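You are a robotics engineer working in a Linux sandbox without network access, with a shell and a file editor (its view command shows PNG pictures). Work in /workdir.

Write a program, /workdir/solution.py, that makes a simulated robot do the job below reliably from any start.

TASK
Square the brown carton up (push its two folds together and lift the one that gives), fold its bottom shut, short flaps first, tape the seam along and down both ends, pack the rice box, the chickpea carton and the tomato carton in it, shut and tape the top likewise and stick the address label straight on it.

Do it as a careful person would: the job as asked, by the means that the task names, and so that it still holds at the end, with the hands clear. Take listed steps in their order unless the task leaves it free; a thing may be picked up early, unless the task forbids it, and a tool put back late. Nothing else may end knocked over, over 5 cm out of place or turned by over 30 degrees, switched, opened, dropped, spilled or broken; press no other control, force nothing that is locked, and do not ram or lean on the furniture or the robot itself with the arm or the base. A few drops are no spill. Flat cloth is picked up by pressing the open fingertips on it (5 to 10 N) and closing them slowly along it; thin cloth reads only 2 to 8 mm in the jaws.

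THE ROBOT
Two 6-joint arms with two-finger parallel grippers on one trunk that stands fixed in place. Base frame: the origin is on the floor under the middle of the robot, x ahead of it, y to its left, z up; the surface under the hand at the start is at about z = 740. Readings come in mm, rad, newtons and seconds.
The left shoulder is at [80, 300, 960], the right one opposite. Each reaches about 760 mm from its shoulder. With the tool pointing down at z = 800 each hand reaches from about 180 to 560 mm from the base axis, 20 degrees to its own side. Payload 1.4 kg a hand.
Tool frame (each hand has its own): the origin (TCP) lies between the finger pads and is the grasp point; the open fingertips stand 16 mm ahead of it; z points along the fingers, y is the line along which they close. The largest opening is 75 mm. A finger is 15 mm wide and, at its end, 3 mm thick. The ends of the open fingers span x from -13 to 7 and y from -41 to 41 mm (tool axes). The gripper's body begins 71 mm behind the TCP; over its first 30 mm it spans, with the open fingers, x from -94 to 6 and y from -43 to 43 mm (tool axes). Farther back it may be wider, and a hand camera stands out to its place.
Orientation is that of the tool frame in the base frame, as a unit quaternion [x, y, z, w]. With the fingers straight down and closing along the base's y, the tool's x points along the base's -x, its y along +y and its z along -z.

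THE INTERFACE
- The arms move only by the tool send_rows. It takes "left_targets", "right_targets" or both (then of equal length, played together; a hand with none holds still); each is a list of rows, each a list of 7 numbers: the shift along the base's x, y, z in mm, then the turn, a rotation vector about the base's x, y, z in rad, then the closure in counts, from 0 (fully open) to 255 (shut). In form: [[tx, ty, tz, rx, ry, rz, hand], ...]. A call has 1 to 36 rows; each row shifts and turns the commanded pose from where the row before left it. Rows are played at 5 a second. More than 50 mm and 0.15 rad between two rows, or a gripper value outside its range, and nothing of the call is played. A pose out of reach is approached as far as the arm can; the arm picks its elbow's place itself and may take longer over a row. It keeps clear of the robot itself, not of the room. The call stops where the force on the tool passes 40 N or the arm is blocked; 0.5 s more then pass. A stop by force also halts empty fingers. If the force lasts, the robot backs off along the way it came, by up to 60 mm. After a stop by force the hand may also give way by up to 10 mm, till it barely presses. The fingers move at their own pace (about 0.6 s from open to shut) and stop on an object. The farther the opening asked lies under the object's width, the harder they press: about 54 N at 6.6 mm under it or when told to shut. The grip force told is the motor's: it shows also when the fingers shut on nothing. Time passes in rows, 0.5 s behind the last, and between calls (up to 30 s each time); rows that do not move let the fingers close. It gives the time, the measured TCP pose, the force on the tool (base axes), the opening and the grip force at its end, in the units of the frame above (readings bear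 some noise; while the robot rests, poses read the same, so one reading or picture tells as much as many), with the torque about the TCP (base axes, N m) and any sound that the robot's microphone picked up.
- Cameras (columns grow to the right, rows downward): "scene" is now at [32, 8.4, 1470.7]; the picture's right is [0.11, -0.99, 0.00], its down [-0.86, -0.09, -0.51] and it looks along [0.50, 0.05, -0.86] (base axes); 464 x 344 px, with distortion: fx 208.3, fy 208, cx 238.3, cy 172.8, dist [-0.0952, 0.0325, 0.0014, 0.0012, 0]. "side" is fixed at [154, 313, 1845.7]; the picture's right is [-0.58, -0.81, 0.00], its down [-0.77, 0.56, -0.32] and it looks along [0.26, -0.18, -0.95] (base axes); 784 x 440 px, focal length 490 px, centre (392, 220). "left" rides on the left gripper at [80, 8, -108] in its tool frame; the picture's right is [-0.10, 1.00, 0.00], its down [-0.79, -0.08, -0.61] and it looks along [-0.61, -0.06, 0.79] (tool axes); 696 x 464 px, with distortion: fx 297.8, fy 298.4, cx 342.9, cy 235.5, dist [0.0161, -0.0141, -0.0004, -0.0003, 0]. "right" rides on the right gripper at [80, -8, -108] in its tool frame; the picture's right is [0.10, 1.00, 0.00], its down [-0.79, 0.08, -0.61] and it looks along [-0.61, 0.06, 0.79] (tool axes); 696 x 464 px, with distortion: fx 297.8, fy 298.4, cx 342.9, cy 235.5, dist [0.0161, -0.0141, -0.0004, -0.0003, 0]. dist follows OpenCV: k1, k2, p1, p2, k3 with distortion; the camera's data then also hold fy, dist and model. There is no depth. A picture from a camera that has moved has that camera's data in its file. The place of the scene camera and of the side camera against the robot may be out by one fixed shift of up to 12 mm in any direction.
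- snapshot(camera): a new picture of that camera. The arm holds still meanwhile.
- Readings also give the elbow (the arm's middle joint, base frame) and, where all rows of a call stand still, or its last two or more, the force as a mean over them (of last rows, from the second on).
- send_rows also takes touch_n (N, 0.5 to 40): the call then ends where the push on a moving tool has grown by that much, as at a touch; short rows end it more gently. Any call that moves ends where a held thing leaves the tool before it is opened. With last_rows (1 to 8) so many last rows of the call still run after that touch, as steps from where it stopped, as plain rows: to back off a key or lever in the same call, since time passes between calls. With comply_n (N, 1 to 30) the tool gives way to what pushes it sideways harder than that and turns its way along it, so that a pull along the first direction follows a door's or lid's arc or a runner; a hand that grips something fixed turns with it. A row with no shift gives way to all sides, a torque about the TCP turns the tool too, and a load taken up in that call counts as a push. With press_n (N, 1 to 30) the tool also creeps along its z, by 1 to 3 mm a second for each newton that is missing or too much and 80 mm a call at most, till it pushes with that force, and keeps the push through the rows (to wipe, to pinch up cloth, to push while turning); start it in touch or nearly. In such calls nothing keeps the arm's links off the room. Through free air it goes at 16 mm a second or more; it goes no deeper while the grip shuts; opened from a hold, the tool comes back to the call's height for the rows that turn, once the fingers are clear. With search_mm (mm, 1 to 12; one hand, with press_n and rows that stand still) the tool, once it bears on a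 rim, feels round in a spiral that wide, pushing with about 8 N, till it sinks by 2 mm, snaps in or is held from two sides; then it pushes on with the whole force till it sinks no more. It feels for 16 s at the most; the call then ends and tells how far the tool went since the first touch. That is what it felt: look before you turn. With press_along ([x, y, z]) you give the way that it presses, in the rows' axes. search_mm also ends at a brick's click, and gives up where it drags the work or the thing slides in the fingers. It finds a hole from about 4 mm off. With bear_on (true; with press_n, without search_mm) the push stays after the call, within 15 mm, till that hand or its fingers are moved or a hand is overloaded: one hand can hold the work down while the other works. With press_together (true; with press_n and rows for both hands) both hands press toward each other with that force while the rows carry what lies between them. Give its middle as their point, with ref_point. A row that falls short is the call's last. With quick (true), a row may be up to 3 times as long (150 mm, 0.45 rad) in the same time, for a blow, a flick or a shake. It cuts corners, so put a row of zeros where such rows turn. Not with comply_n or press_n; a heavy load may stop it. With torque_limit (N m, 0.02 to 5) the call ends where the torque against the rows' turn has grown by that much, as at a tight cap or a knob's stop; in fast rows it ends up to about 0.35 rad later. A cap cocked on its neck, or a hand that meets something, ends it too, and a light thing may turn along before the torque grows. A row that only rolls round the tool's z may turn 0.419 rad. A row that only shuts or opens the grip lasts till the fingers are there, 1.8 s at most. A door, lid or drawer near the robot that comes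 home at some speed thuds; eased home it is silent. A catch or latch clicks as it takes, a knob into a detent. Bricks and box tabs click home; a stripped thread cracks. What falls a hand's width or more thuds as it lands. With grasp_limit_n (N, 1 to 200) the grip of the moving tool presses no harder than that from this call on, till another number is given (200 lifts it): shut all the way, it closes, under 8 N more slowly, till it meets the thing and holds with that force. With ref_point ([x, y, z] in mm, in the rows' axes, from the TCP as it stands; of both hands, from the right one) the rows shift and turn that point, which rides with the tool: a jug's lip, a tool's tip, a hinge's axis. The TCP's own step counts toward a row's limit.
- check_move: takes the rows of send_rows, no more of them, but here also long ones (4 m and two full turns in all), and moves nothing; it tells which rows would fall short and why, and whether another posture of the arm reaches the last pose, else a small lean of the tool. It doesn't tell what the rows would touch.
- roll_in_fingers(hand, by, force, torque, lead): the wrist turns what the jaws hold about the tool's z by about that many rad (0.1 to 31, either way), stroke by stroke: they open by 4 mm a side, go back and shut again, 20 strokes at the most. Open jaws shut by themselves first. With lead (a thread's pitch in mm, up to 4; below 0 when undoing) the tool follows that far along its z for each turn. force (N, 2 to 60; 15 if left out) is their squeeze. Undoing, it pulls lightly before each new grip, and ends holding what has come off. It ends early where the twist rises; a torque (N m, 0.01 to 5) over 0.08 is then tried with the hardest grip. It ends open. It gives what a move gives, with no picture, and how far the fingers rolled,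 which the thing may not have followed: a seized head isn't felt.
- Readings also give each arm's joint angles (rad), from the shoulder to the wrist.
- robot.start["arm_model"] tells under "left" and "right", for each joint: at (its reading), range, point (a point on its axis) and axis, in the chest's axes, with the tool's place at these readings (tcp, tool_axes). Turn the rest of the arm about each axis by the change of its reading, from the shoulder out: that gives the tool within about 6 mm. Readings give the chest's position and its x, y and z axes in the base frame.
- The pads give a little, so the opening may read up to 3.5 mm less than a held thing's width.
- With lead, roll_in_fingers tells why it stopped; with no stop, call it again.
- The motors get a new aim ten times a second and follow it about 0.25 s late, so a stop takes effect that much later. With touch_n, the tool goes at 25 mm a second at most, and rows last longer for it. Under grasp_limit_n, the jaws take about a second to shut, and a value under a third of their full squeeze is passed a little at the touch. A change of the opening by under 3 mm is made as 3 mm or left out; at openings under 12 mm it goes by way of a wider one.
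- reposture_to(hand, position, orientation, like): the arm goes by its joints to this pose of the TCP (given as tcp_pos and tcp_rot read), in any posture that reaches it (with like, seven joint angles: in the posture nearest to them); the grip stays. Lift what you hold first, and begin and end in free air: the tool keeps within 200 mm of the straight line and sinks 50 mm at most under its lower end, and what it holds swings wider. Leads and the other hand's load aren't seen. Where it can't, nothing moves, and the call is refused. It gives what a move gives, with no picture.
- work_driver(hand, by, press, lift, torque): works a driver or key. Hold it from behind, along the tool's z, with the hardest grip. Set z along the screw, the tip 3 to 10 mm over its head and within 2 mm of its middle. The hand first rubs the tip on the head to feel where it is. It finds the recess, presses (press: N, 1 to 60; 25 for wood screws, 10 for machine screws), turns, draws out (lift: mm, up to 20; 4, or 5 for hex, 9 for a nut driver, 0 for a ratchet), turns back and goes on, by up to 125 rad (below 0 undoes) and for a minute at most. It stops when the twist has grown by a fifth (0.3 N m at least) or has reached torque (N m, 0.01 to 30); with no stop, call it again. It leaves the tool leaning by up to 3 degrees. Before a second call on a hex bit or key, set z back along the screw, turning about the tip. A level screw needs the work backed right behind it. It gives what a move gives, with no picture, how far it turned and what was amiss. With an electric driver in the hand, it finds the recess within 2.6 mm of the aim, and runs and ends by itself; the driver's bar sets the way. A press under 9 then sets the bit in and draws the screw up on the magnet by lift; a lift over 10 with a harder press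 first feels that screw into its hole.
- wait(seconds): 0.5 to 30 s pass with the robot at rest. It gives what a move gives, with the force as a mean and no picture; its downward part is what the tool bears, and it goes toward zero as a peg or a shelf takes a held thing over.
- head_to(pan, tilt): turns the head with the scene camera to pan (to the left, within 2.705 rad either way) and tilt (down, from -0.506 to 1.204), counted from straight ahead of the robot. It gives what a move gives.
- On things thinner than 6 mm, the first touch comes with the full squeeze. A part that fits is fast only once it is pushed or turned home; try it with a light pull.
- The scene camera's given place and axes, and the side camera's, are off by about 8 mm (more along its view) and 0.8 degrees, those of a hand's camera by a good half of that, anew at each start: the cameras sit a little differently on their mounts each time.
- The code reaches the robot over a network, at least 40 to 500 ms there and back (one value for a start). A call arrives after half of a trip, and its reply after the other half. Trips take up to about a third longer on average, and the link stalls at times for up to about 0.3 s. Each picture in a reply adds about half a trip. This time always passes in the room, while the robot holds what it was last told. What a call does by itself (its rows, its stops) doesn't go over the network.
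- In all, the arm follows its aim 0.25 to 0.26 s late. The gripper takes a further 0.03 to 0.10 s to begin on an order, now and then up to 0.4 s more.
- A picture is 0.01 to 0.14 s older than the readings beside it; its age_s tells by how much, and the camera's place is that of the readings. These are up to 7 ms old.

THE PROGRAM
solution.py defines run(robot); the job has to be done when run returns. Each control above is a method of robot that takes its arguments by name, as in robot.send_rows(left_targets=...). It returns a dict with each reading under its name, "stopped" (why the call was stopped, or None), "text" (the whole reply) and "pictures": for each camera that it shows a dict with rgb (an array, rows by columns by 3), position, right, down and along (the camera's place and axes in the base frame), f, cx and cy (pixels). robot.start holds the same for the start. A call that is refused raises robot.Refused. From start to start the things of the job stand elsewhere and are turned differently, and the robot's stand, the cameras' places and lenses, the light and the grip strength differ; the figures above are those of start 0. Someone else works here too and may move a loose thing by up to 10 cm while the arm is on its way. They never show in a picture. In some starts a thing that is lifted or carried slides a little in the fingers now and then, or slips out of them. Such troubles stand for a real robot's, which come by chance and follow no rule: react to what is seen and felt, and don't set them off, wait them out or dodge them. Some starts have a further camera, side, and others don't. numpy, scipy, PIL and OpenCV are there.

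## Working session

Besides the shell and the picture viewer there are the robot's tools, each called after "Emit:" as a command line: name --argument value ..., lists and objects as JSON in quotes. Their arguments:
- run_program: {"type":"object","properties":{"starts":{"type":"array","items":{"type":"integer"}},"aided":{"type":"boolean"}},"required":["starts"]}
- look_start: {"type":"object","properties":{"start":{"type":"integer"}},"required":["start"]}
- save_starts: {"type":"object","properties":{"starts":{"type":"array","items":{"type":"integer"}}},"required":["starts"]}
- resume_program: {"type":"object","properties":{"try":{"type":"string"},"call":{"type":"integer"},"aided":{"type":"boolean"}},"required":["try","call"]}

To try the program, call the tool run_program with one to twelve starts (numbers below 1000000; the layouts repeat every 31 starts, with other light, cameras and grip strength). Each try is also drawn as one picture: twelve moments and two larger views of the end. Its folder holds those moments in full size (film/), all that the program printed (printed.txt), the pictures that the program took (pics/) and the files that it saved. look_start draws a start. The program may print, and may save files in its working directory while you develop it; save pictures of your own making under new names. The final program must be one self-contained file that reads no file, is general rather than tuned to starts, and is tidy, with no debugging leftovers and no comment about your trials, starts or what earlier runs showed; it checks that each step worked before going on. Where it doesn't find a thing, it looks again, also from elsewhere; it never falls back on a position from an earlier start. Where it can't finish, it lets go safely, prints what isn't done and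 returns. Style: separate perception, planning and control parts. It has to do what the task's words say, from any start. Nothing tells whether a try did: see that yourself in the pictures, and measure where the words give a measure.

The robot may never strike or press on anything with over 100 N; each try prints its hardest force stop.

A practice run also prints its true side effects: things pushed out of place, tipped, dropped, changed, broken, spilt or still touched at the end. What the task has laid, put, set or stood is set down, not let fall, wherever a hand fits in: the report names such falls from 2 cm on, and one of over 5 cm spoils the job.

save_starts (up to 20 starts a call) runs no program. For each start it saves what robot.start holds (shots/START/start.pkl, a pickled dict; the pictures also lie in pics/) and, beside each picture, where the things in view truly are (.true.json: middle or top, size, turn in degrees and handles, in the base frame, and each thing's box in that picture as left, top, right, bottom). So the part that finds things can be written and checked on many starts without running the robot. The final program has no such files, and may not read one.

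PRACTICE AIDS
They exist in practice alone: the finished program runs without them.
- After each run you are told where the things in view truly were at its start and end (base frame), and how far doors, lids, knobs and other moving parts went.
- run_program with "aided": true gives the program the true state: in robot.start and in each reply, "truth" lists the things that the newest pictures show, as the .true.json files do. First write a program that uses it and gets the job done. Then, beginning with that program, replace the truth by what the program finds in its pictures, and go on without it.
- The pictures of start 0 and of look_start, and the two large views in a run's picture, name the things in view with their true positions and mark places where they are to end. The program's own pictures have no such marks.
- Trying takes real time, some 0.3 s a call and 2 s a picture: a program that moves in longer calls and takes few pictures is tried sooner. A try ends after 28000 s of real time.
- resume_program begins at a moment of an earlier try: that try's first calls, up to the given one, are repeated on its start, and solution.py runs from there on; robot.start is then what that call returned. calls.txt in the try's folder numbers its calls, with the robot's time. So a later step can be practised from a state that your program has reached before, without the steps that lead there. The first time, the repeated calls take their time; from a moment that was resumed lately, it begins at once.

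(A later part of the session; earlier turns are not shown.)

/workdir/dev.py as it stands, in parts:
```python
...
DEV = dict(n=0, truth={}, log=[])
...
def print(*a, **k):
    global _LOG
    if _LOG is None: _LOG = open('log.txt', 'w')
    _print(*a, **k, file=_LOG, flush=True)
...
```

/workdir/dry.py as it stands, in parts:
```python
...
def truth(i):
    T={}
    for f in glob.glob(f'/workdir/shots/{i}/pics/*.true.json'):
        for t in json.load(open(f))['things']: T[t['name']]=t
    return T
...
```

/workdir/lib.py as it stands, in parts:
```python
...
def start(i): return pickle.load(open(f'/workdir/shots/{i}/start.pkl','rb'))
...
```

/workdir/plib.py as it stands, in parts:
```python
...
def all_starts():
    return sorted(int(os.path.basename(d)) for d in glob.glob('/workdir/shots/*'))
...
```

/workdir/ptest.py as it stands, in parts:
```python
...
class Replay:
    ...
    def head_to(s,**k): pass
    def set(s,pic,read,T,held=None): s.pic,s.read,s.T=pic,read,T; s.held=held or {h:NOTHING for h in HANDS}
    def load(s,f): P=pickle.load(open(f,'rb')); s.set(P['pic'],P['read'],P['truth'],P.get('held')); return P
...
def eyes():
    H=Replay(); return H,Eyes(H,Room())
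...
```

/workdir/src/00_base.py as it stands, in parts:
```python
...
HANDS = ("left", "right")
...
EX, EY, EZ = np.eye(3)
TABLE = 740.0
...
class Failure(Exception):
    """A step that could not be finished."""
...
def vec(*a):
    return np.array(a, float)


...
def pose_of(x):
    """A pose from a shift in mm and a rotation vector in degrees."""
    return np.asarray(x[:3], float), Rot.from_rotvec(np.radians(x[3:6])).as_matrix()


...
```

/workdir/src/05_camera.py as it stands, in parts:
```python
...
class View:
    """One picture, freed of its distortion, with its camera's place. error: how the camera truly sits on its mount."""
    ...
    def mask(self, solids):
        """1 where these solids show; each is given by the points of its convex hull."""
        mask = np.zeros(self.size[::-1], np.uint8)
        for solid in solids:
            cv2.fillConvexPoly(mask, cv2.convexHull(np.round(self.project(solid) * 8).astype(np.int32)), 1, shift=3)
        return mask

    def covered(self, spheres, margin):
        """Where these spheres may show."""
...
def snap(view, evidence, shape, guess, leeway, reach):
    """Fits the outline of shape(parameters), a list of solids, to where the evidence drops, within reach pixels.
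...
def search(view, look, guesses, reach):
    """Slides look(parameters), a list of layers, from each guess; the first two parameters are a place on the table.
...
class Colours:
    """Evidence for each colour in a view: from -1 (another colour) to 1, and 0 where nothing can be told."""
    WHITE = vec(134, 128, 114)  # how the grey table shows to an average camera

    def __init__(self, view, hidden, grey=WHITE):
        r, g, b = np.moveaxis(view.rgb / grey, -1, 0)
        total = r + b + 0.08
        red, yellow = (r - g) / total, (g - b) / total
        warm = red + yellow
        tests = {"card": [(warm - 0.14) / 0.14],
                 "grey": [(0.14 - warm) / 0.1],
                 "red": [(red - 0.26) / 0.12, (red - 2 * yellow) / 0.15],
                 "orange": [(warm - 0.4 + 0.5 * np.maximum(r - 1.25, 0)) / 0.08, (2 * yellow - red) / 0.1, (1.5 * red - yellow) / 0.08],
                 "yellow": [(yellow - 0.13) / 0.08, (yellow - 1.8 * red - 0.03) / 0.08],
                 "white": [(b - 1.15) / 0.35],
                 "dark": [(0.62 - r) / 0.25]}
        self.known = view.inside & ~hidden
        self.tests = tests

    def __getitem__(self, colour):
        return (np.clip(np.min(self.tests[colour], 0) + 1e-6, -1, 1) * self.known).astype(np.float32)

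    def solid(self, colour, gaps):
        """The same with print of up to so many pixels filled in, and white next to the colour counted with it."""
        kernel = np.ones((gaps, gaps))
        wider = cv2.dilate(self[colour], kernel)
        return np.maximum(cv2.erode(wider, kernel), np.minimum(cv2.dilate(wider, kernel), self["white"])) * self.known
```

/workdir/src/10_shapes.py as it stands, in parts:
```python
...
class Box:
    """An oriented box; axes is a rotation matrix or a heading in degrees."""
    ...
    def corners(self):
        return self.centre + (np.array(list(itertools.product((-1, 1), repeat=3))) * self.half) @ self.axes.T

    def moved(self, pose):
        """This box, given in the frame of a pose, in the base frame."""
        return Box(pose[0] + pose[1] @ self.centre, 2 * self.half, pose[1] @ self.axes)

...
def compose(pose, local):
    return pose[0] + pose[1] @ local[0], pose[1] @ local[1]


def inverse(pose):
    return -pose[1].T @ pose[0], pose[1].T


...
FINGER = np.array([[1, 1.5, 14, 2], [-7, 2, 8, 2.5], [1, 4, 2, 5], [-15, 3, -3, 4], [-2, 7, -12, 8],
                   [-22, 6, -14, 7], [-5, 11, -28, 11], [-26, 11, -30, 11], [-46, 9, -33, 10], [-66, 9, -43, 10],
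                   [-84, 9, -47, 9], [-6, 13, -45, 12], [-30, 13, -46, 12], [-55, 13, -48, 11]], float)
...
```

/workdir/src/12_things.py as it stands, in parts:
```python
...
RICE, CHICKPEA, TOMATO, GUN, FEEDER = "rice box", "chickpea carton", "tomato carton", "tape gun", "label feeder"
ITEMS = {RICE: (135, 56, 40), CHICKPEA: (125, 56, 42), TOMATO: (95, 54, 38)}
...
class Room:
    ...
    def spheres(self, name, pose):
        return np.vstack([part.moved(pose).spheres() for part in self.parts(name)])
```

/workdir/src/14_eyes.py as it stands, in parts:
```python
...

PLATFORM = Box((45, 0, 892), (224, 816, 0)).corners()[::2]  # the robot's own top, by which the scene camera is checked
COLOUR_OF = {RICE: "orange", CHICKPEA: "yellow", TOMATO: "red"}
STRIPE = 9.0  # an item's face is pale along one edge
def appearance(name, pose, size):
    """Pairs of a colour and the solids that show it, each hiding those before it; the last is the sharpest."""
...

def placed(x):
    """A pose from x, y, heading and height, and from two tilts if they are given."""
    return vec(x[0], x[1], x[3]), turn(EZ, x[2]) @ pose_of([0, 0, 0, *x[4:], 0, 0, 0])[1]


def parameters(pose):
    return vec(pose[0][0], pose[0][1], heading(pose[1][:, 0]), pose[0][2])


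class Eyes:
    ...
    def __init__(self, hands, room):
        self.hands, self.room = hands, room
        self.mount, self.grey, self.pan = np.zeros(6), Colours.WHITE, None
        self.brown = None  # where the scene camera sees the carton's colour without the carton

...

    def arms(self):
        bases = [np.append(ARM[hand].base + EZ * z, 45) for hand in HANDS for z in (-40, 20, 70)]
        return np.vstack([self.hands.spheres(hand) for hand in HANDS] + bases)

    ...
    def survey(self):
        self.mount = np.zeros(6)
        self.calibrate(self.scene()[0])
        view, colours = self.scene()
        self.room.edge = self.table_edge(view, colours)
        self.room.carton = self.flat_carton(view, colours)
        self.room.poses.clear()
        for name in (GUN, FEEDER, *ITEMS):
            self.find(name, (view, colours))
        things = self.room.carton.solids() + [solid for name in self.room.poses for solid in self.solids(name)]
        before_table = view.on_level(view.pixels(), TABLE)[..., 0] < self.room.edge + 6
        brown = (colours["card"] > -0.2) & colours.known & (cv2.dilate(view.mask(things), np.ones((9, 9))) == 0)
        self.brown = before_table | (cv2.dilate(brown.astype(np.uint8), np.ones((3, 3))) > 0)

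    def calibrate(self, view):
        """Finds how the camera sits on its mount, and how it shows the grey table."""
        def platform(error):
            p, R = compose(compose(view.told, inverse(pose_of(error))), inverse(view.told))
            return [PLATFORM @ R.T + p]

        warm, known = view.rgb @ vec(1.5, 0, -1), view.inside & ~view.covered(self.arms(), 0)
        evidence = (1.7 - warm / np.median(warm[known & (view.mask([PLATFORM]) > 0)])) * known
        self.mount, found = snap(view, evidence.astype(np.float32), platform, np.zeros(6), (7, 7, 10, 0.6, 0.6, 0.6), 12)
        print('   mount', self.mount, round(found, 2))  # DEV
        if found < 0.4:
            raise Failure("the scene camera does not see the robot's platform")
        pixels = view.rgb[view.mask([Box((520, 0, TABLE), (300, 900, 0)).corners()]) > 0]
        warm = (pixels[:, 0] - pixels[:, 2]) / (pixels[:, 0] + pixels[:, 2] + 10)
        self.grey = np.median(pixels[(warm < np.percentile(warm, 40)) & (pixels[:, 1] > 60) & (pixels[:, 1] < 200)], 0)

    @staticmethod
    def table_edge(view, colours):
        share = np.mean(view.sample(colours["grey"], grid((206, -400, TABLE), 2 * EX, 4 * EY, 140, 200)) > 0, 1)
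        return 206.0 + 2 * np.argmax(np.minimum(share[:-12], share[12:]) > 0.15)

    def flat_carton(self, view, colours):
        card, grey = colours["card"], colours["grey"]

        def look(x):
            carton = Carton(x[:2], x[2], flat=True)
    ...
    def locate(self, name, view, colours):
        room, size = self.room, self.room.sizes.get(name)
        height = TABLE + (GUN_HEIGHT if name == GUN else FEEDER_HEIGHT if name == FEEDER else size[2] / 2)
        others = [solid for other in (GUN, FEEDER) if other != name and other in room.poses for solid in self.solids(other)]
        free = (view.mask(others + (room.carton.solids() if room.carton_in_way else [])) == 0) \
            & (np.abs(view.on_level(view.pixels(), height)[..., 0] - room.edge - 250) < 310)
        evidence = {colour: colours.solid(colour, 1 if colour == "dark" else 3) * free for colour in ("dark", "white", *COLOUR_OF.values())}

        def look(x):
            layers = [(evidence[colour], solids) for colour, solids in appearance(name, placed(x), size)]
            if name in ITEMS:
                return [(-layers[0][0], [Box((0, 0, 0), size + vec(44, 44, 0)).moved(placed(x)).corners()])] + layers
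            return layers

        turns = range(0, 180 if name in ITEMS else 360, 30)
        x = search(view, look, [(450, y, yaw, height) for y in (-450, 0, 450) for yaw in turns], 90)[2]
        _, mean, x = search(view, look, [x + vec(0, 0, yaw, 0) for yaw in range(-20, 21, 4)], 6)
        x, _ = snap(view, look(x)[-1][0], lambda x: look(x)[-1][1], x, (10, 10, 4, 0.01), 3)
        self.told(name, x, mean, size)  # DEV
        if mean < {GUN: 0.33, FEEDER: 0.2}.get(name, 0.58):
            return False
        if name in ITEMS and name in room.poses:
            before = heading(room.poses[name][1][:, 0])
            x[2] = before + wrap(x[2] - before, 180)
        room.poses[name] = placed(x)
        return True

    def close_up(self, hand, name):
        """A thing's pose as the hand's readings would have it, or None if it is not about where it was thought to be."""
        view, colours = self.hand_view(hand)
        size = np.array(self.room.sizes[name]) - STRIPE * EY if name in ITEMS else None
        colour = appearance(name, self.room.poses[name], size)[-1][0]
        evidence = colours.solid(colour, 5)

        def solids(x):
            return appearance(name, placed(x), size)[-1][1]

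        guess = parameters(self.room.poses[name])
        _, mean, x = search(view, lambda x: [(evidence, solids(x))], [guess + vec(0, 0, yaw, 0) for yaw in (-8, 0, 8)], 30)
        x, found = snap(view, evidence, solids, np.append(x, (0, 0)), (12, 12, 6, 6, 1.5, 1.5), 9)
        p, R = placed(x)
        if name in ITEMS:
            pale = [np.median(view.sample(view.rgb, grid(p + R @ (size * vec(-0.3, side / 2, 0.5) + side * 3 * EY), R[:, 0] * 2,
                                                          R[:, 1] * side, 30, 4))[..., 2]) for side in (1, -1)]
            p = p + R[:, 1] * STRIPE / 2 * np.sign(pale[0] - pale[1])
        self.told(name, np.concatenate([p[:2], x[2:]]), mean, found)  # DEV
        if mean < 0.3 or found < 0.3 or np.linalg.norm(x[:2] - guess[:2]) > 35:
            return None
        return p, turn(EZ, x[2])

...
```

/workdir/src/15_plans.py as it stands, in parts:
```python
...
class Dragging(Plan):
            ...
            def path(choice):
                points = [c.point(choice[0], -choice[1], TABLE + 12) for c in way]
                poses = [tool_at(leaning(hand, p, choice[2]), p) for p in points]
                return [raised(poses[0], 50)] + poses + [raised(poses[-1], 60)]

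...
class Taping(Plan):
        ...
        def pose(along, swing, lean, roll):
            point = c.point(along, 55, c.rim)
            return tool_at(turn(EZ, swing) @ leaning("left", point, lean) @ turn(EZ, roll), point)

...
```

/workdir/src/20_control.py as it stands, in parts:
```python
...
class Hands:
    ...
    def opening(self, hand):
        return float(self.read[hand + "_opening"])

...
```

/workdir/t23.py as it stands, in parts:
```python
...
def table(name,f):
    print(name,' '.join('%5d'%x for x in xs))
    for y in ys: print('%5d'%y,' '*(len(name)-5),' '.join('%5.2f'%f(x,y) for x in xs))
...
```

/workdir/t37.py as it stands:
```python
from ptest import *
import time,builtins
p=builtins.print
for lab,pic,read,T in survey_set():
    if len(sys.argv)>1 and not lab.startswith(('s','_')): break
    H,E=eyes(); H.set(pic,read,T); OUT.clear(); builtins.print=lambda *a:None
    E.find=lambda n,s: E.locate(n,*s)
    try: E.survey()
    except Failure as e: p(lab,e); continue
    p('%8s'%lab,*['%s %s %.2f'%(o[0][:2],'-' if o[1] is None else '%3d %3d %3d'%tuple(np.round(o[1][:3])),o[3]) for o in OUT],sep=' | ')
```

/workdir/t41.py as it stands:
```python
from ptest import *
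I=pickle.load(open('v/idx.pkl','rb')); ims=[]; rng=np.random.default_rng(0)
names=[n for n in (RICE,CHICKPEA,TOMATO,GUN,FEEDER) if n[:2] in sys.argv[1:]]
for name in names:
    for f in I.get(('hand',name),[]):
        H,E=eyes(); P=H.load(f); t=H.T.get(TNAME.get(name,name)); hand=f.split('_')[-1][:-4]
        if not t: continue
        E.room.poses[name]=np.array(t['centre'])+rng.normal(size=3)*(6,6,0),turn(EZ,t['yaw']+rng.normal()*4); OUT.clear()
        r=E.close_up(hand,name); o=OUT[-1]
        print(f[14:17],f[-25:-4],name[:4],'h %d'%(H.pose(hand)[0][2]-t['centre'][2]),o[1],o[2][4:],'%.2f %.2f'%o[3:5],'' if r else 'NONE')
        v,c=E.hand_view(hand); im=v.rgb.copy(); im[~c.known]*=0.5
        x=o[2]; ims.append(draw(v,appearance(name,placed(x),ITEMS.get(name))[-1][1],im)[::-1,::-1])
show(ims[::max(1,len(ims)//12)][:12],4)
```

View /workdir/v/a.png

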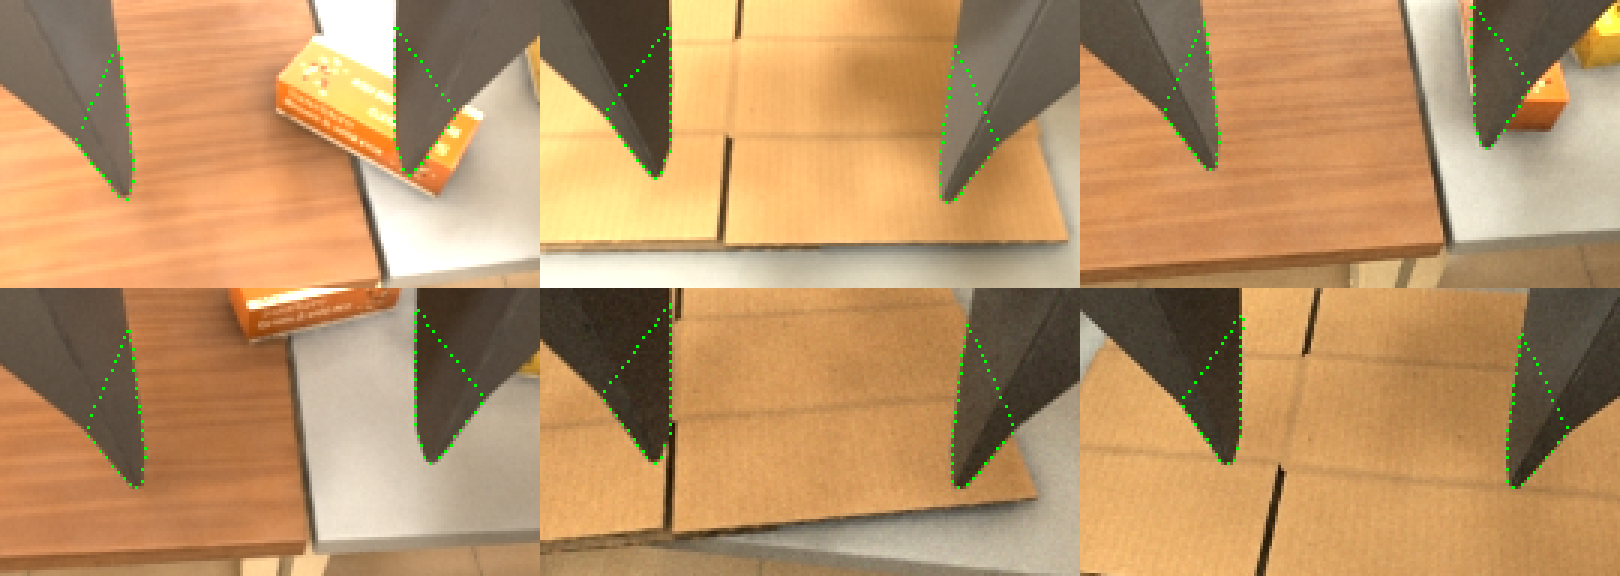

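```bash
cd /workdir && python3 - <<'E'
p='src/05_camera.py'; s=open(p).read()
s=s.replace('''    WHITE = vec(134, 128, 114)  # how the grey table shows to an average camera

    def __init__(self, view, hidden, grey=WHITE):
''','''
    def __init__(self, view, hidden, grey):
        """grey: how the grey table shows to this camera."""
''')
a=s.index('    def solid(self, colour')
s=s[:a]+'''    def filled(self, colour, gaps):
        """The same with print of up to so many pixels filled in."""
        return cv2.morphologyEx(self[colour], cv2.MORPH_CLOSE, np.ones((gaps, gaps))) * self.known

    def rimmed(self, colour):
        """The same with the white next to the colour counted in."""
        return np.maximum(self.filled(colour, 3), np.minimum(cv2.dilate(self[colour], np.ones((5, 5))), self["white"]))
'''
open(p,'w').write(s)
p='src/14_eyes.py'; s=open(p).read()
s=s.replace('''PLATFORM = Box((45, 0, 892), (224, 816, 0)).corners()[::2]  # the robot's own top, by which the scene camera is checked
''','''# The cameras are checked on the robot itself: on its top, and on the end of a finger (tool frame, y from its pad).
PLATFORM = Box((45, 0, 892), (224, 816, 0)).corners()[::2]
FINGER_END = np.array([(5.4, 0, 16), (-2.7, 0, 16), (5.4, 2.6, 16), (-26, 0, -10), (6, 7.6, -10), (6, 0, -10)])
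''')
a=s.index('        self.mount, self.grey, self.pan ='); b=s.index('    def arms(self)')
s=s[:a]+'''        self.mounts, self.greys, self.pan = {}, {}, None
        self.brown = None  # where the scene camera sees the carton's colour without the carton

    def scene(self, pan=0.0):
        if pan != self.pan:
            self.hands.robot.head_to(pan=pan, tilt=self.TILT)
            self.count()  # DEV
            self.pan = pan
        picture = self.hands.picture("scene")
        if "scene" not in self.mounts:
            self.check_head(View(picture, 1.0))
        view = View(picture, 1.0, self.mounts["scene"])
        return view, Colours(view, view.covered(self.arms(), 10), self.greys["scene"])

    def hand_view(self, hand):
        view = View(self.hands.picture(hand), 0.6, self.mounts[hand])
        return view, Colours(view, self.behind_fingers(view, hand), self.greys[hand])

    def behind_fingers(self, view, hand):
        return view.covered(self.hands.spheres(hand)[:2 * len(FINGER) + 12], 1)

'''+s[b:]
s=s.replace('''        self.mount = np.zeros(6)
        self.calibrate(self.scene()[0])
''','''        self.mounts.pop("scene", None)
''')
a=s.index('    def calibrate(self'); b=s.index('    @staticmethod\n    def table_edge')
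s=s[:a]+'''    def check_head(self, view):
        warm, hidden = view.rgb @ vec(1.5, 0, -1), view.covered(self.arms(), 0) | ~view.inside
        evidence = (1.7 - warm / np.median(warm[~hidden & (view.mask([PLATFORM]) > 0)])) * ~hidden
        self.calibrate("scene", view, hidden, evidence, [PLATFORM], (7, 7, 10, 0.6, 0.6, 0.6))

    def check_hand(self, hand):
        view, (p, R) = View(self.hands.picture(hand), 0.6), self.hands.pose(hand)
        ends = [(FINGER_END + EY * self.hands.opening(hand) / 2) * vec(1, side, 1) @ R.T + p for side in (1, -1)]
        self.calibrate(hand, view, self.behind_fingers(view, hand) | ~view.inside, -1.2 * np.log(view.rgb.sum(2) + 20),
                       ends, (4, 4, 5, 0.45, 0.45, 0.45))

    def calibrate(self, camera, view, hidden, evidence, solids, leeway):
        """Finds how a camera sits on its mount, and how it shows the grey table."""
        def shown(error):
            p, R = compose(compose(view.told, inverse(pose_of(error))), inverse(view.told))
            return [solid @ R.T + p for solid in solids]

        mount, found = snap(view, evidence.astype(np.float32), shown, np.zeros(6), leeway, 13)
        print('   mount', camera, mount, round(found, 2))  # DEV
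        if found < 0.25:
            raise Failure("the %s camera does not see the robot" % camera)
        pixels = view.rgb[(view.mask([Box((520, 0, TABLE), (300, 900, 0)).corners()]) > 0) & ~hidden]
        warm = (pixels[:, 0] - pixels[:, 2]) / (pixels[:, 0] + pixels[:, 2] + 10)
        pixels = pixels[warm < np.percentile(warm, 10) + 0.08]
        self.mounts[camera], self.greys[camera] = mount, np.median(pixels[pixels[:, 1] > 0.7 * np.median(pixels[:, 1])], 0)

'''+s[b:]
s=s.replace('''{colour: colours.solid(colour, 1 if colour == "dark" else 3) * free for colour in ("dark", "white", *COLOUR_OF.values())}''','''{colour: colours.rimmed(colour) * free for colour in COLOUR_OF.values()}
        evidence.update(dark=colours["dark"] * free, white=colours.filled("white", 5) * free)''')
s=s.replace('colours.solid(colour, 5)','colours.filled(colour, 5)')
open(p,'w').write(s)
E
cat >> ptest.py <<'E'
import builtins
_CAL={}
def calibrated(f):
    """eyes calibrated as in the run of that picture (from its start pictures)"""
    d=os.path.dirname(f); n=int(d.split('start')[1]); H,E=eyes()
    if n not in _CAL:
        p=builtins.print; builtins.print=lambda *a:None
        s=start(n)
        for h in HANDS: H.set(s['pictures'][h],s,{}); E.check_hand(h)
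        sv=sorted(glob.glob('/workdir/runs/056_start%d/p00*_scene.pkl'%n)); H.load(sv[2]); E.survey()
        builtins.print=p; _CAL[n]=E.mounts,E.greys,E.brown
    E.mounts,E.greys,E.brown=_CAL[n]; E.room.edge=250
    return H,E
E
ls shots; ls runs/056_start111 | head -5; ls runs/056_start111/pics | head
```

```text
0
1
10
11
12
13
14
15
16
17
18
19
2
20
21
22
23
24
25
26
27
28
29
3
30
4
5
6
7
8
9
calls.txt
film
film.png
log.txt
p004_scene.jpg
000_left.json
000_left.png
000_right.json
000_right.png
000_scene.json
000_scene.png
000_side.json
000_side.png
005_scene.json
005_scene.png
```

Emit:
save_starts --starts '[93,95,98,100,102,106,109,111]'

```text
shots/93: start.pkl, pics/000_scene.true.json, pics/000_right.true.json, pics/000_left.true.json, pics/000_side.true.json
shots/95: start.pkl, pics/000_scene.true.json, pics/000_right.true.json, pics/000_left.true.json, pics/000_side.true.json
shots/98: start.pkl, pics/000_scene.true.json, pics/000_right.true.json, pics/000_left.true.json, pics/000_side.true.json
shots/100: start.pkl, pics/000_scene.true.json, pics/000_right.true.json, pics/000_left.true.json, pics/000_side.true.json
shots/102: start.pkl, pics/000_scene.true.json, pics/000_right.true.json, pics/000_left.true.json, pics/000_side.true.json
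shots/106: start.pkl, pics/000_scene.true.json, pics/000_right.true.json, pics/000_left.true.json, pics/000_side.true.json
shots/109: start.pkl, pics/000_scene.true.json, pics/000_right.true.json, pics/000_left.true.json, pics/000_side.true.json
shots/111: start.pkl, pics/000_scene.true.json, pics/000_right.true.json, pics/000_left.true.json, pics/000_side.true.json
```

```bash
cd /workdir && cat > t43.py <<'E'
from ptest import *
p=builtins.print; builtins.print=lambda *a:None; ims=[]
for i in all_starts():
    s=start(i); H,E=eyes()
    for h in HANDS: H.set(s['pictures'][h],s,{}); E.check_hand(h)
    H.set(s['pictures']['scene'],s,{}); E.scene()
    out=[]
    for h in HANDS+('scene',):
        H.set(s['pictures'][h],s,{}); v,c=E.hand_view(h) if h!='scene' else E.scene(); k=truth(i).get('brown carton')
        if not k: continue
        m=(v.mask([Box(k['centre'],(120,120,0)).corners()])>0)&c.known
        r,g,b=np.median(v.rgb[m],0)/E.greys[h] if m.sum()>30 else (0,0,0)
        out.append('%s card r %.2f red %.2f yel %.2f'%(E.greys[h].astype(int),r,(r-g)/(r+b+.08),(g-b)/(r+b+.08)))
    if i%2==0 or i>90: p(i,*out,sep=' | ')
E
python3 t43.py; sed -i 's/H,E=eyes(); P=H.load(f); t=/H,E=calibrated(f); P=H.load(f); t=/' t41.py;  python3 t41.py ri ch to
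```

```text
0 | [142 142 127] card r 1.15 red 0.13 yel 0.14 | [142 140 126] card r 1.12 red 0.13 yel 0.14 | [151 146 131] card r 1.14 red 0.13 yel 0.15
2 | [156 153 143] card r 1.06 red 0.14 yel 0.15 | [151 141 123] card r 1.12 red 0.13 yel 0.14 | [160 159 146] card r 1.09 red 0.13 yel 0.15
4 | [155 145 130] card r 1.17 red 0.12 yel 0.14 | [131 123 106] card r 1.27 red 0.12 yel 0.14 | [140 132 118] card r 1.24 red 0.12 yel 0.15
6 | [140 133 117] card r 1.09 red 0.14 yel 0.15 | [112 104  89] card r 1.16 red 0.13 yel 0.14 | [124 122 108] card r 1.14 red 0.14 yel 0.14
8 | [159 147 129] card r 1.14 red 0.13 yel 0.14 | [152 135 116] card r 1.20 red 0.12 yel 0.14 | [135 126 113] card r 1.24 red 0.12 yel 0.14
10 | [148 139 125] card r 1.17 red 0.13 yel 0.14 | [137 129 118] card r 1.14 red 0.13 yel 0.14 | [145 138 122] card r 1.10 red 0.13 yel 0.14
12 | [110  99  82] card r 1.18 red 0.14 yel 0.15 | [104  99  89] card r 1.12 red 0.14 yel 0.15 | [105  97  84] card r 1.24 red 0.13 yel 0.15
14 | [116 111  97] card r 1.17 red 0.14 yel 0.15 | [101  93  79] card r 1.27 red 0.14 yel 0.15 | [121 102  82] card r 1.21 red 0.14 yel 0.15
16 | [116 114 106] card r 1.30 red 0.12 yel 0.15 | [137 129 118] card r 1.22 red 0.12 yel 0.14 | [142 142 137] card r 1.25 red 0.12 yel 0.14
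18 | [118 110  95] card r 1.11 red 0.15 yel 0.16 | [122 117 101] card r 1.13 red 0.15 yel 0.15 | [122 119 104] card r 1.07 red 0.15 yel 0.15
20 | [160 155 139] card r 1.10 red 0.14 yel 0.16 | [153 148 133] card r 1.06 red 0.14 yel 0.15 | [147 143 128] card r 1.20 red 0.13 yel 0.15
22 | [149 138 119] card r 1.19 red 0.12 yel 0.14 | [137 124 106] card r 1.24 red 0.11 yel 0.14 | [147 138 120] card r 1.20 red 0.12 yel 0.14
24 | [132 128 109] card r 1.02 red 0.14 yel 0.15 | [116 107  91] card r 1.15 red 0.13 yel 0.15 | [112 105  91] card r 1.14 red 0.14 yel 0.15
26 | [138 127 106] card r 1.09 red 0.14 yel 0.15 | [117 113  98] card r 1.16 red 0.14 yel 0.15 | [136 136 121] card r 1.06 red 0.14 yel 0.15
28 | [122 114 102] card r 1.12 red 0.13 yel 0.15 | [149 143 127] card r 1.10 red 0.12 yel 0.14 | [138 131 118] card r 1.16 red 0.13 yel 0.14
30 | [125 126 113] card r 1.05 red 0.14 yel 0.15 | [137 134 118] card r 1.16 red 0.13 yel 0.14 | [133 131 117] card r 1.05 red 0.14 yel 0.15
93 | [114 112 101] card r 1.06 red 0.15 yel 0.16 | [123 119 106] card r 1.10 red 0.14 yel 0.15 | [129 123 108] card r 1.06 red 0.15 yel 0.15
95 | [117 120 115] card r 1.05 red 0.15 yel 0.15 | [112 114 110] card r 1.07 red 0.14 yel 0.15 | [118 115 109] card r 1.17 red 0.14 yel 0.15
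98 | [165 151 133] card r 1.04 red 0.13 yel 0.15 | [157 149 134] card r 1.04 red 0.13 yel 0.15 | [155 152 134] card r 1.10 red 0.13 yel 0.15
100 | [100 102  92] card r 1.21 red 0.14 yel 0.15 | [96 92 81] card r 1.35 red 0.13 yel 0.15 | [97 95 84] card r 1.33 red 0.14 yel 0.15
102 | [127 125 110] card r 1.13 red 0.12 yel 0.14 | [155 152 129] card r 1.25 red 0.11 yel 0.14 | [160 150 130] card r 1.19 red 0.12 yel 0.14
106 | [157 148 133] card r 1.25 red 0.11 yel 0.14 | [144 130 113] card r 1.33 red 0.11 yel 0.14 | [129 123 111] card r 1.25 red 0.12 yel 0.14
109 | [114 106  96] card r 1.25 red 0.13 yel 0.14 | [87 82 70] card r 1.28 red 0.14 yel 0.15 | [107 101  89] card r 1.22 red 0.13 yel 0.14
111 | [180 166 149] card r 1.08 red 0.13 yel 0.15 | [171 171 171] card r 0.90 red 0.14 yel 0.16 | [163 153 138] card r 1.08 red 0.13 yel 0.15
056 56_start111/p024_left rice h 89 [ 10.9 -43.7   0.9  -0.8] [0.  0.1] 0.41 0.72 NONE
056 56_start111/p026_left rice h 57 [ 1.6  6.5  0.5 -1.4] [0.2 1.4] 0.32 0.62 
056 56_start111/p197_left rice h 89 [ 2.5  3.9 -0.3 -0.7] [-0.4  0.5] 0.37 0.72 
056 56_start111/p199_left rice h 59 [ 1.6  4.5  0.1 -0.4] [-0.4  0.1] 0.42 0.82 
056 56_start100/p010_left chic h 91 [ 0.6 -6.5  2.1  7. ] [-0.7 -0.4] 0.86 0.95 
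056 56_start100/p012_left chic h 57 [-6.3 -7.3  2.5  6.4] [-0.1 -2.4] 0.53 0.77 
056 56_start109/p010_left chic h 89 [ 13.2 -31.9   1.5   4.7] [-0.  -0.4] 0.55 0.82 
056 56_start109/p012_left chic h 59 [ 4.2 -7.6  1.   3.8] [-0.1 -0. ] 0.32 0.93 
056 56_start111/p010_left chic h 89 [-1.2 -5.4  0.1  3.9] [-0.5  0.3] 0.88 1.00 
056 56_start111/p012_left chic h 57 [-2.8 -5.1  0.3  3.2] [-0.6 -0.1] 0.60 0.86 
056 56_start111/p214_left chic h 93 [0.9 1.7 0.5 4. ] [ 0.  -0.2] 0.92 1.00 
056 56_start111/p216_left chic h 60 [0.8 0.6 0.4 2.9] [ 0.  -0.7] 0.82 0.99 
056 056_start98/p010_left chic h 90 [19.5 -2.6  1.4 -3.2] [-2.8 -0.9] 0.68 0.85 
056 056_start98/p012_left chic h 56 [ 4.6 -6.7  1.1  3.4] [1.3 0.7] 0.50 0.78 
056 6_start111/p231_right toma h 87 [-1.9  4.7 -0.   2.2] [-0.4 -1.5] 0.89 0.82 
056 6_start111/p233_right toma h 58 [-1.5  3.3 -0.   1.3] [-0.4 -3. ] 0.91 0.89 
056 56_start93/p010_right toma h 86 [ 3.7 -6.2 -3.7  0.2] [-0.9 -1.2] 0.91 0.96 
056 56_start93/p012_right toma h 55 [ 3.2 -5.7 -3.6  0.6] [-1.  -1.6] 0.92 0.95 
056 56_start93/p019_right toma h 87 [ 4.  -5.9 -3.7  0.1] [-0.8 -1. ] 0.92 0.97 
056 56_start93/p021_right toma h 56 [ 3.8 -5.2 -3.6  0.1] [-0.9 -1.4] 0.93 0.95 
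056 56_start95/p010_right toma h 86 [ 2.1 -4.4  0.7 -0.6] [0.4 0.9] 0.85 0.96 
056 56_start95/p012_right toma h 58 [ 1.2 -3.2  0.9 -0.4] [0.4 1.7] 0.87 0.96 
```

View /workdir/v/a.png

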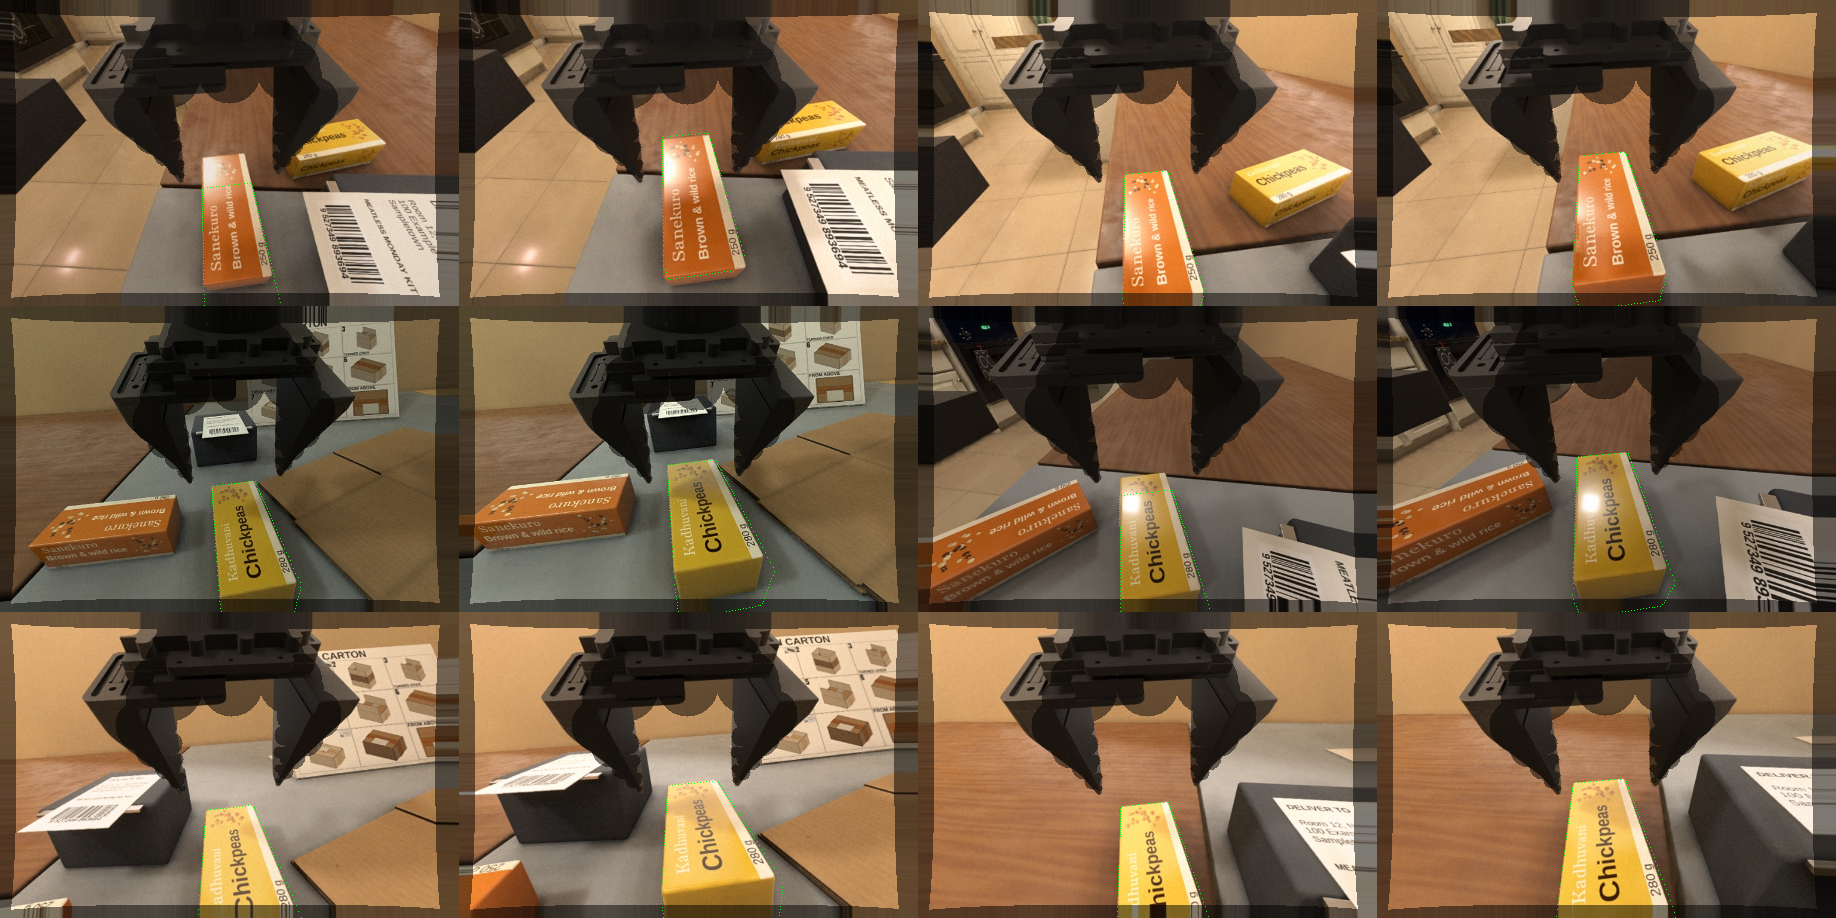

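```bash
cd /workdir && python3 - <<'E'
p='src/05_camera.py'; s=open(p).read()
a=s.index('    def rimmed(self')
s=s[:a]+'''    def rimmed(self, colour, width):
        """The same with the white next to the colour counted in."""
        white = np.minimum(cv2.dilate(self[colour], np.ones((2 * width + 1,) * 2)), self["white"])
        return cv2.morphologyEx(np.maximum(self[colour], white), cv2.MORPH_CLOSE, np.ones((width | 1,) * 2)) * self.known
'''
open(p,'w').write(s)
p='src/14_eyes.py'; s=open(p).read()
s=s.replace('''def placed(x):''','''def layers_of(name, pose, size, evidence):
    """The same with the evidence for each colour; an item also has to stand out from what is around it."""
    layers = [(evidence[colour], solids) for colour, solids in appearance(name, pose, size)]
    if name in ITEMS:
        return [(-layers[0][0], [Box((0, 0, 0), size + vec(44, 44, 0)).moved(pose).corners()])] + layers
    return layers


def evidence_for(name, colours, rim):
    if name in ITEMS:
        return {COLOUR_OF[name]: colours.rimmed(COLOUR_OF[name], rim)}
    if name == FEEDER:
        return {"dark": colours["dark"], "white": colours.filled("white", rim + 3)}
    return {colour: colours.filled(colour, 3) for colour in ("orange", "red")}


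def placed(x):''')
a=s.index('        evidence = {colour: colours.rimmed'); b=s.index('        turns = range')
s=s[:a]+'''        evidence = {colour: image * free for colour, image in evidence_for(name, colours, 2).items()}

        def look(x):
            return layers_of(name, placed(x), size, evidence)

'''+s[b:]
a=s.index('        size = np.array(self.room.sizes[name]) - STRIPE'); b=s.index('        x, found = snap(view, evidence, solids, np.append')
s=s[:a]+'''        size, evidence, guess = self.room.sizes.get(name), evidence_for(name, colours, 10), parameters(self.room.poses[name])
        _, mean, x = search(view, lambda x: layers_of(name, placed(x), size, evidence),
                            [guess + vec(0, 0, yaw, 0) for yaw in (-12, -6, 0, 6, 12)], 40)
        if name in ITEMS:
            size, evidence = size - STRIPE * EY, {COLOUR_OF[name]: colours.filled(COLOUR_OF[name], 5)}
        evidence = layers_of(name, placed(x), size, evidence)[-1][0]

        def solids(x):
            return appearance(name, placed(x), size)[-1][1]

'''+s[b:]
open(p,'w').write(s)
E
python3 t37.py x; python3 t41.py ri ch to | cut -c8-; python3 t41.py ta la | cut -c8-
```

```text
start100 | ta   0   5   1 0.56 | la   1  -3  -1 0.39 | ri   8   3   1 0.78 | ch   8   3   2 0.69 | to   3   3   3 0.73
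start102 | ta   2   7   1 0.48 | la  -2  -2   0 0.34 | ri   7   1  -5 0.77 | ch  12   8   1 0.76 | to   5   4   0 0.72
start106 | ta  -5   8   0 0.50 | la  -6  -3 178 0.23 | ri   5   2   2 0.76 | ch   5   0   2 0.77 | to  -2   8   3 0.81
start109 | ta   1   5   0 0.50 | la   2  -2   0 0.48 | ri   7   2   1 0.80 | ch   5   0  -3 0.73 | to   3   4   1 0.79
start111 | ta  -6  11   2 0.48 | la  -3  -4  -1 0.35 | ri  -1  -1  -6 0.70 | ch   0   0  -1 0.77 | to  -2   7   2 0.74
_start93 | ta  -1   7   1 0.50 | la  -4  -4  -1 0.53 | ri   4   0  -2 0.83 | ch   1  -1   0 0.75 | to   1   4  -8 0.77
_start95 | ta  -1   6   1 0.53 | la  -2  -5   0 0.49 | ri   4   2   1 0.77 | ch   4   0  -1 0.75 | to   1   6   0 0.84
_start98 | ta   0   5   1 0.61 | la  -1  -2  -1 0.41 | ri   2   2  -2 0.75 | ch   2  -1   0 0.83 | to   0   0  -1 0.77
start111/p024_left rice h 89 [ 2.1  6.3  0.9 -0.5] [ 0.  -0.3] 0.66 0.57 
start111/p026_left rice h 57 [ 1.6  6.6  0.4 -1.6] [0.2 1.6] 0.72 0.62 
start111/p197_left rice h 89 [ 2.5  4.  -0.3 -0.7] [-0.5  0.5] 0.75 0.72 
start111/p199_left rice h 59 [ 1.6  4.7  0.1 -0.5] [-0.5  0.2] 0.75 0.82 
start100/p010_left chic h 91 [19.8 -1.6  2.1  7.5] [ 0.2 -0.1] 0.79 0.65 
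start100/p012_left chic h 57 [ 3.3 -5.7  2.3  4.3] [-1.9  0.3] 0.59 0.76 
start109/p010_left chic h 89 [-1.1 10.6  1.4  5. ] [ 0.2 -0.3] 0.74 0.69 
start109/p012_left chic h 59 [ 3.7 -5.7  0.9  3.3] [-0.2  0.8] 0.68 0.89 
start111/p010_left chic h 89 [-0.6 -5.3  0.1  3.8] [-0.5  0.5] 0.84 1.00 
start111/p012_left chic h 57 [ 0.7 -4.7  0.2  2.7] [-0.8  0.7] 0.71 0.87 
start111/p214_left chic h 93 [1.  1.7 0.5 4. ] [-0.  -0.2] 0.89 1.00 
start111/p216_left chic h 60 [0.8 0.6 0.4 2.9] [ 0.  -0.6] 0.86 0.99 
_start98/p010_left chic h 90 [16.7 -2.   1.4  5.1] [0.8 0.4] 0.82 0.79 
_start98/p012_left chic h 56 [16.7 -2.5  1.   1.3] [ 0.5 -3. ] 0.71 0.68 
tart111/p231_right toma h 87 [-1.9  4.7 -0.   2.2] [-0.4 -1.5] 0.88 0.82 
tart111/p233_right toma h 58 [-1.5  3.3 -0.   1.3] [-0.4 -3. ] 0.91 0.89 
start93/p010_right toma h 86 [ 3.8 -6.2 -3.6  0.2] [-0.9 -1.2] 0.90 0.96 
start93/p012_right toma h 55 [ 3.2 -5.7 -3.6  0.6] [-1.  -1.6] 0.92 0.95 
start93/p019_right toma h 87 [ 4.  -5.9 -3.7  0.1] [-0.8 -1. ] 0.91 0.97 
start93/p021_right toma h 56 [ 3.8 -5.2 -3.7  0.1] [-0.9 -1.4] 0.88 0.95 
start95/p010_right toma h 86 [ 2.1 -4.4  0.6 -0.6] [0.3 0.9] 0.89 0.96 
start95/p012_right toma h 58 [ 1.2 -3.2  0.9 -0.4] [0.4 1.7] 0.87 0.96 
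tart100/p024_right tape h 72 [10.9 -5.5 -1.3 -4.4] [-0.3 -3. ] 0.77 0.92 
tart100/p026_right tape h 42 [ 6.9 -3.9 -1.3 -1.3] [ 1.6 -2. ] 0.75 0.87 
tart100/p114_right tape h 67 [ -3.3 -11.2  -0.1  -1.6] [0.2 0.7] 0.86 0.86 
tart100/p116_right tape h 41 [-2.3 -9.8  0.  -3.8] [ 0.4 -1.4] 0.78 0.80 
tart109/p024_right tape h 72 [13.2 -7.8 -2.6 -3.2] [ 0.1 -3. ] 0.79 0.94 
tart109/p026_right tape h 41 [12.5 -6.4 -2.4 -2.3] [ 1.6 -3.3] 0.75 0.89 
tart109/p103_right tape h 70 [-2.2 -8.1 -1.8  1.5] [ 1.4 -2.6] 0.82 0.89 
tart109/p105_right tape h 39 [-4.1 -9.7 -2.   2. ] [ 2.  -2.6] 0.86 0.76 
tart109/p149_right tape h 71 [ 11.   -6.4  -3.4 -17.1] [ 1.9 -2.6] 0.68 0.38 
tart109/p153_right tape h 69 [  8.9  -6.8  -3.7 -17.7] [ 2.1 -2.6] 0.70 0.39 
tart109/p157_right tape h 70 [  9.9  -6.3  -3.6 -17.4] [ 2.1 -2.8] 0.61 0.39 
tart109/p162_right tape h 69 [  8.8  -7.4  -3.7 -18. ] [ 2.  -2.6] 0.68 0.36 
tart109/p166_right tape h 71 [ 11.5  -6.4  -3.1 -18.3] [ 1.9 -2.2] 0.61 0.41 
tart109/p170_right tape h 70 [  9.7  -6.8  -3.5 -17.9] [ 2.  -2.6] 0.65 0.39 
tart111/p038_right tape h 70 [  6.6   3.4   1.4 -11.6] [ 0.1 -0.2] 0.67 0.99 
tart111/p040_right tape h 43 [  7.5   2.4   1.2 -11.1] [ 0.2 -0.3] 0.66 0.98 
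tart111/p117_right tape h 69 [ 0.3  2.7  2.  -3.1] [ 0.7 -1.4] 0.73 0.82 
tart111/p119_right tape h 42 [ 0.8  1.6  1.8 -3.9] [ 1. -1.] 0.74 0.78 
tart111/p272_right tape h 71 [-0.3  3.8  2.2 -3.6] [ 0.5 -1.3] 0.77 0.85 
tart111/p274_right tape h 39 [ 1.4  3.6  2.  -4. ] [ 1.  -2.3] 0.78 0.81 
tart111/p370_right tape h 72 [-3.6 -7.9  0.5 -9.1] [-0.8 -1.7] 0.75 0.95 
tart111/p372_right tape h 42 [-2.8 -8.9  0.2 -8.2] [-0.3 -1.7] 0.66 0.98 
start93/p033_right tape h 74 [14.5 -1.4 -3.8 -4.9] [ 3.3 -2.4] 0.66 0.96 
start93/p035_right tape h 43 [11.1 -0.3 -3.7 -3.4] [ 3.9 -2.8] 0.69 0.88 
start95/p024_right tape h 75 [ 7.9  6.6  0.5 -3. ] [ 0.4 -2.9] 0.71 0.97 
start95/p026_right tape h 40 [ 4.5  3.4 -0.  -0.6] [-0.4 -4.3] 0.69 0.90 
start95/p117_right tape h 72 [-0.4 -2.   1.9  2.8] [ 0.7 -2. ] 0.71 0.85 
start95/p119_right tape h 39 [-0.9 -1.8  1.9  1.8] [ 1.5 -3.7] 0.64 0.83 
start95/p129_right tape h 71 [ -0.5   1.2 -15.    0. ] [0. 0.] -1.00 0.00 NONE
start95/p133_right tape h 72 [ 8.5  4.4 -7.3  0. ] [0. 0.] -1.00 0.00 NONE
start95/p137_right tape h 70 [  4.7   5.1 -17.7   0. ] [0. 0.] -1.00 0.00 NONE
start95/p142_right tape h 72 [ -0.8  -4.6 -11.    0. ] [0. 0.] -1.00 0.00 NONE
start95/p146_right tape h 72 [ -3.4  -6.2 -10.9   0. ] [0. 0.] -1.00 0.00 NONE
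start95/p150_right tape h 70 [ 2.2  7.9 -7.8  0. ] [0. 0.] -1.00 0.00 NONE
start98/p024_right tape h 73 [ 4.  -1.3 -3.4 -8.4] [ 1.8 -0.3] 0.73 0.97 
start98/p026_right tape h 40 [ 6.3  0.3 -3.5 -8.1] [ 2.8 -0.9] 0.65 0.90 
start98/p103_right tape h 69 [ 3.1  0.9 -2.7  1.7] [ 1.1 -1.6] 0.69 0.80 
start98/p105_right tape h 41 [ 3.4  0.3 -2.9  1.6] [ 1.4 -1.7] 0.65 0.76 
start111/p324_left labe h 39 [-1.5  2.5 -0.1  5.8] [1.1 0.8] 0.67 0.98 
start111/p326_left labe h 10 [-3.9  0.3 -0.3  6.4] [1.1 0.5] 0.68 0.94 
```

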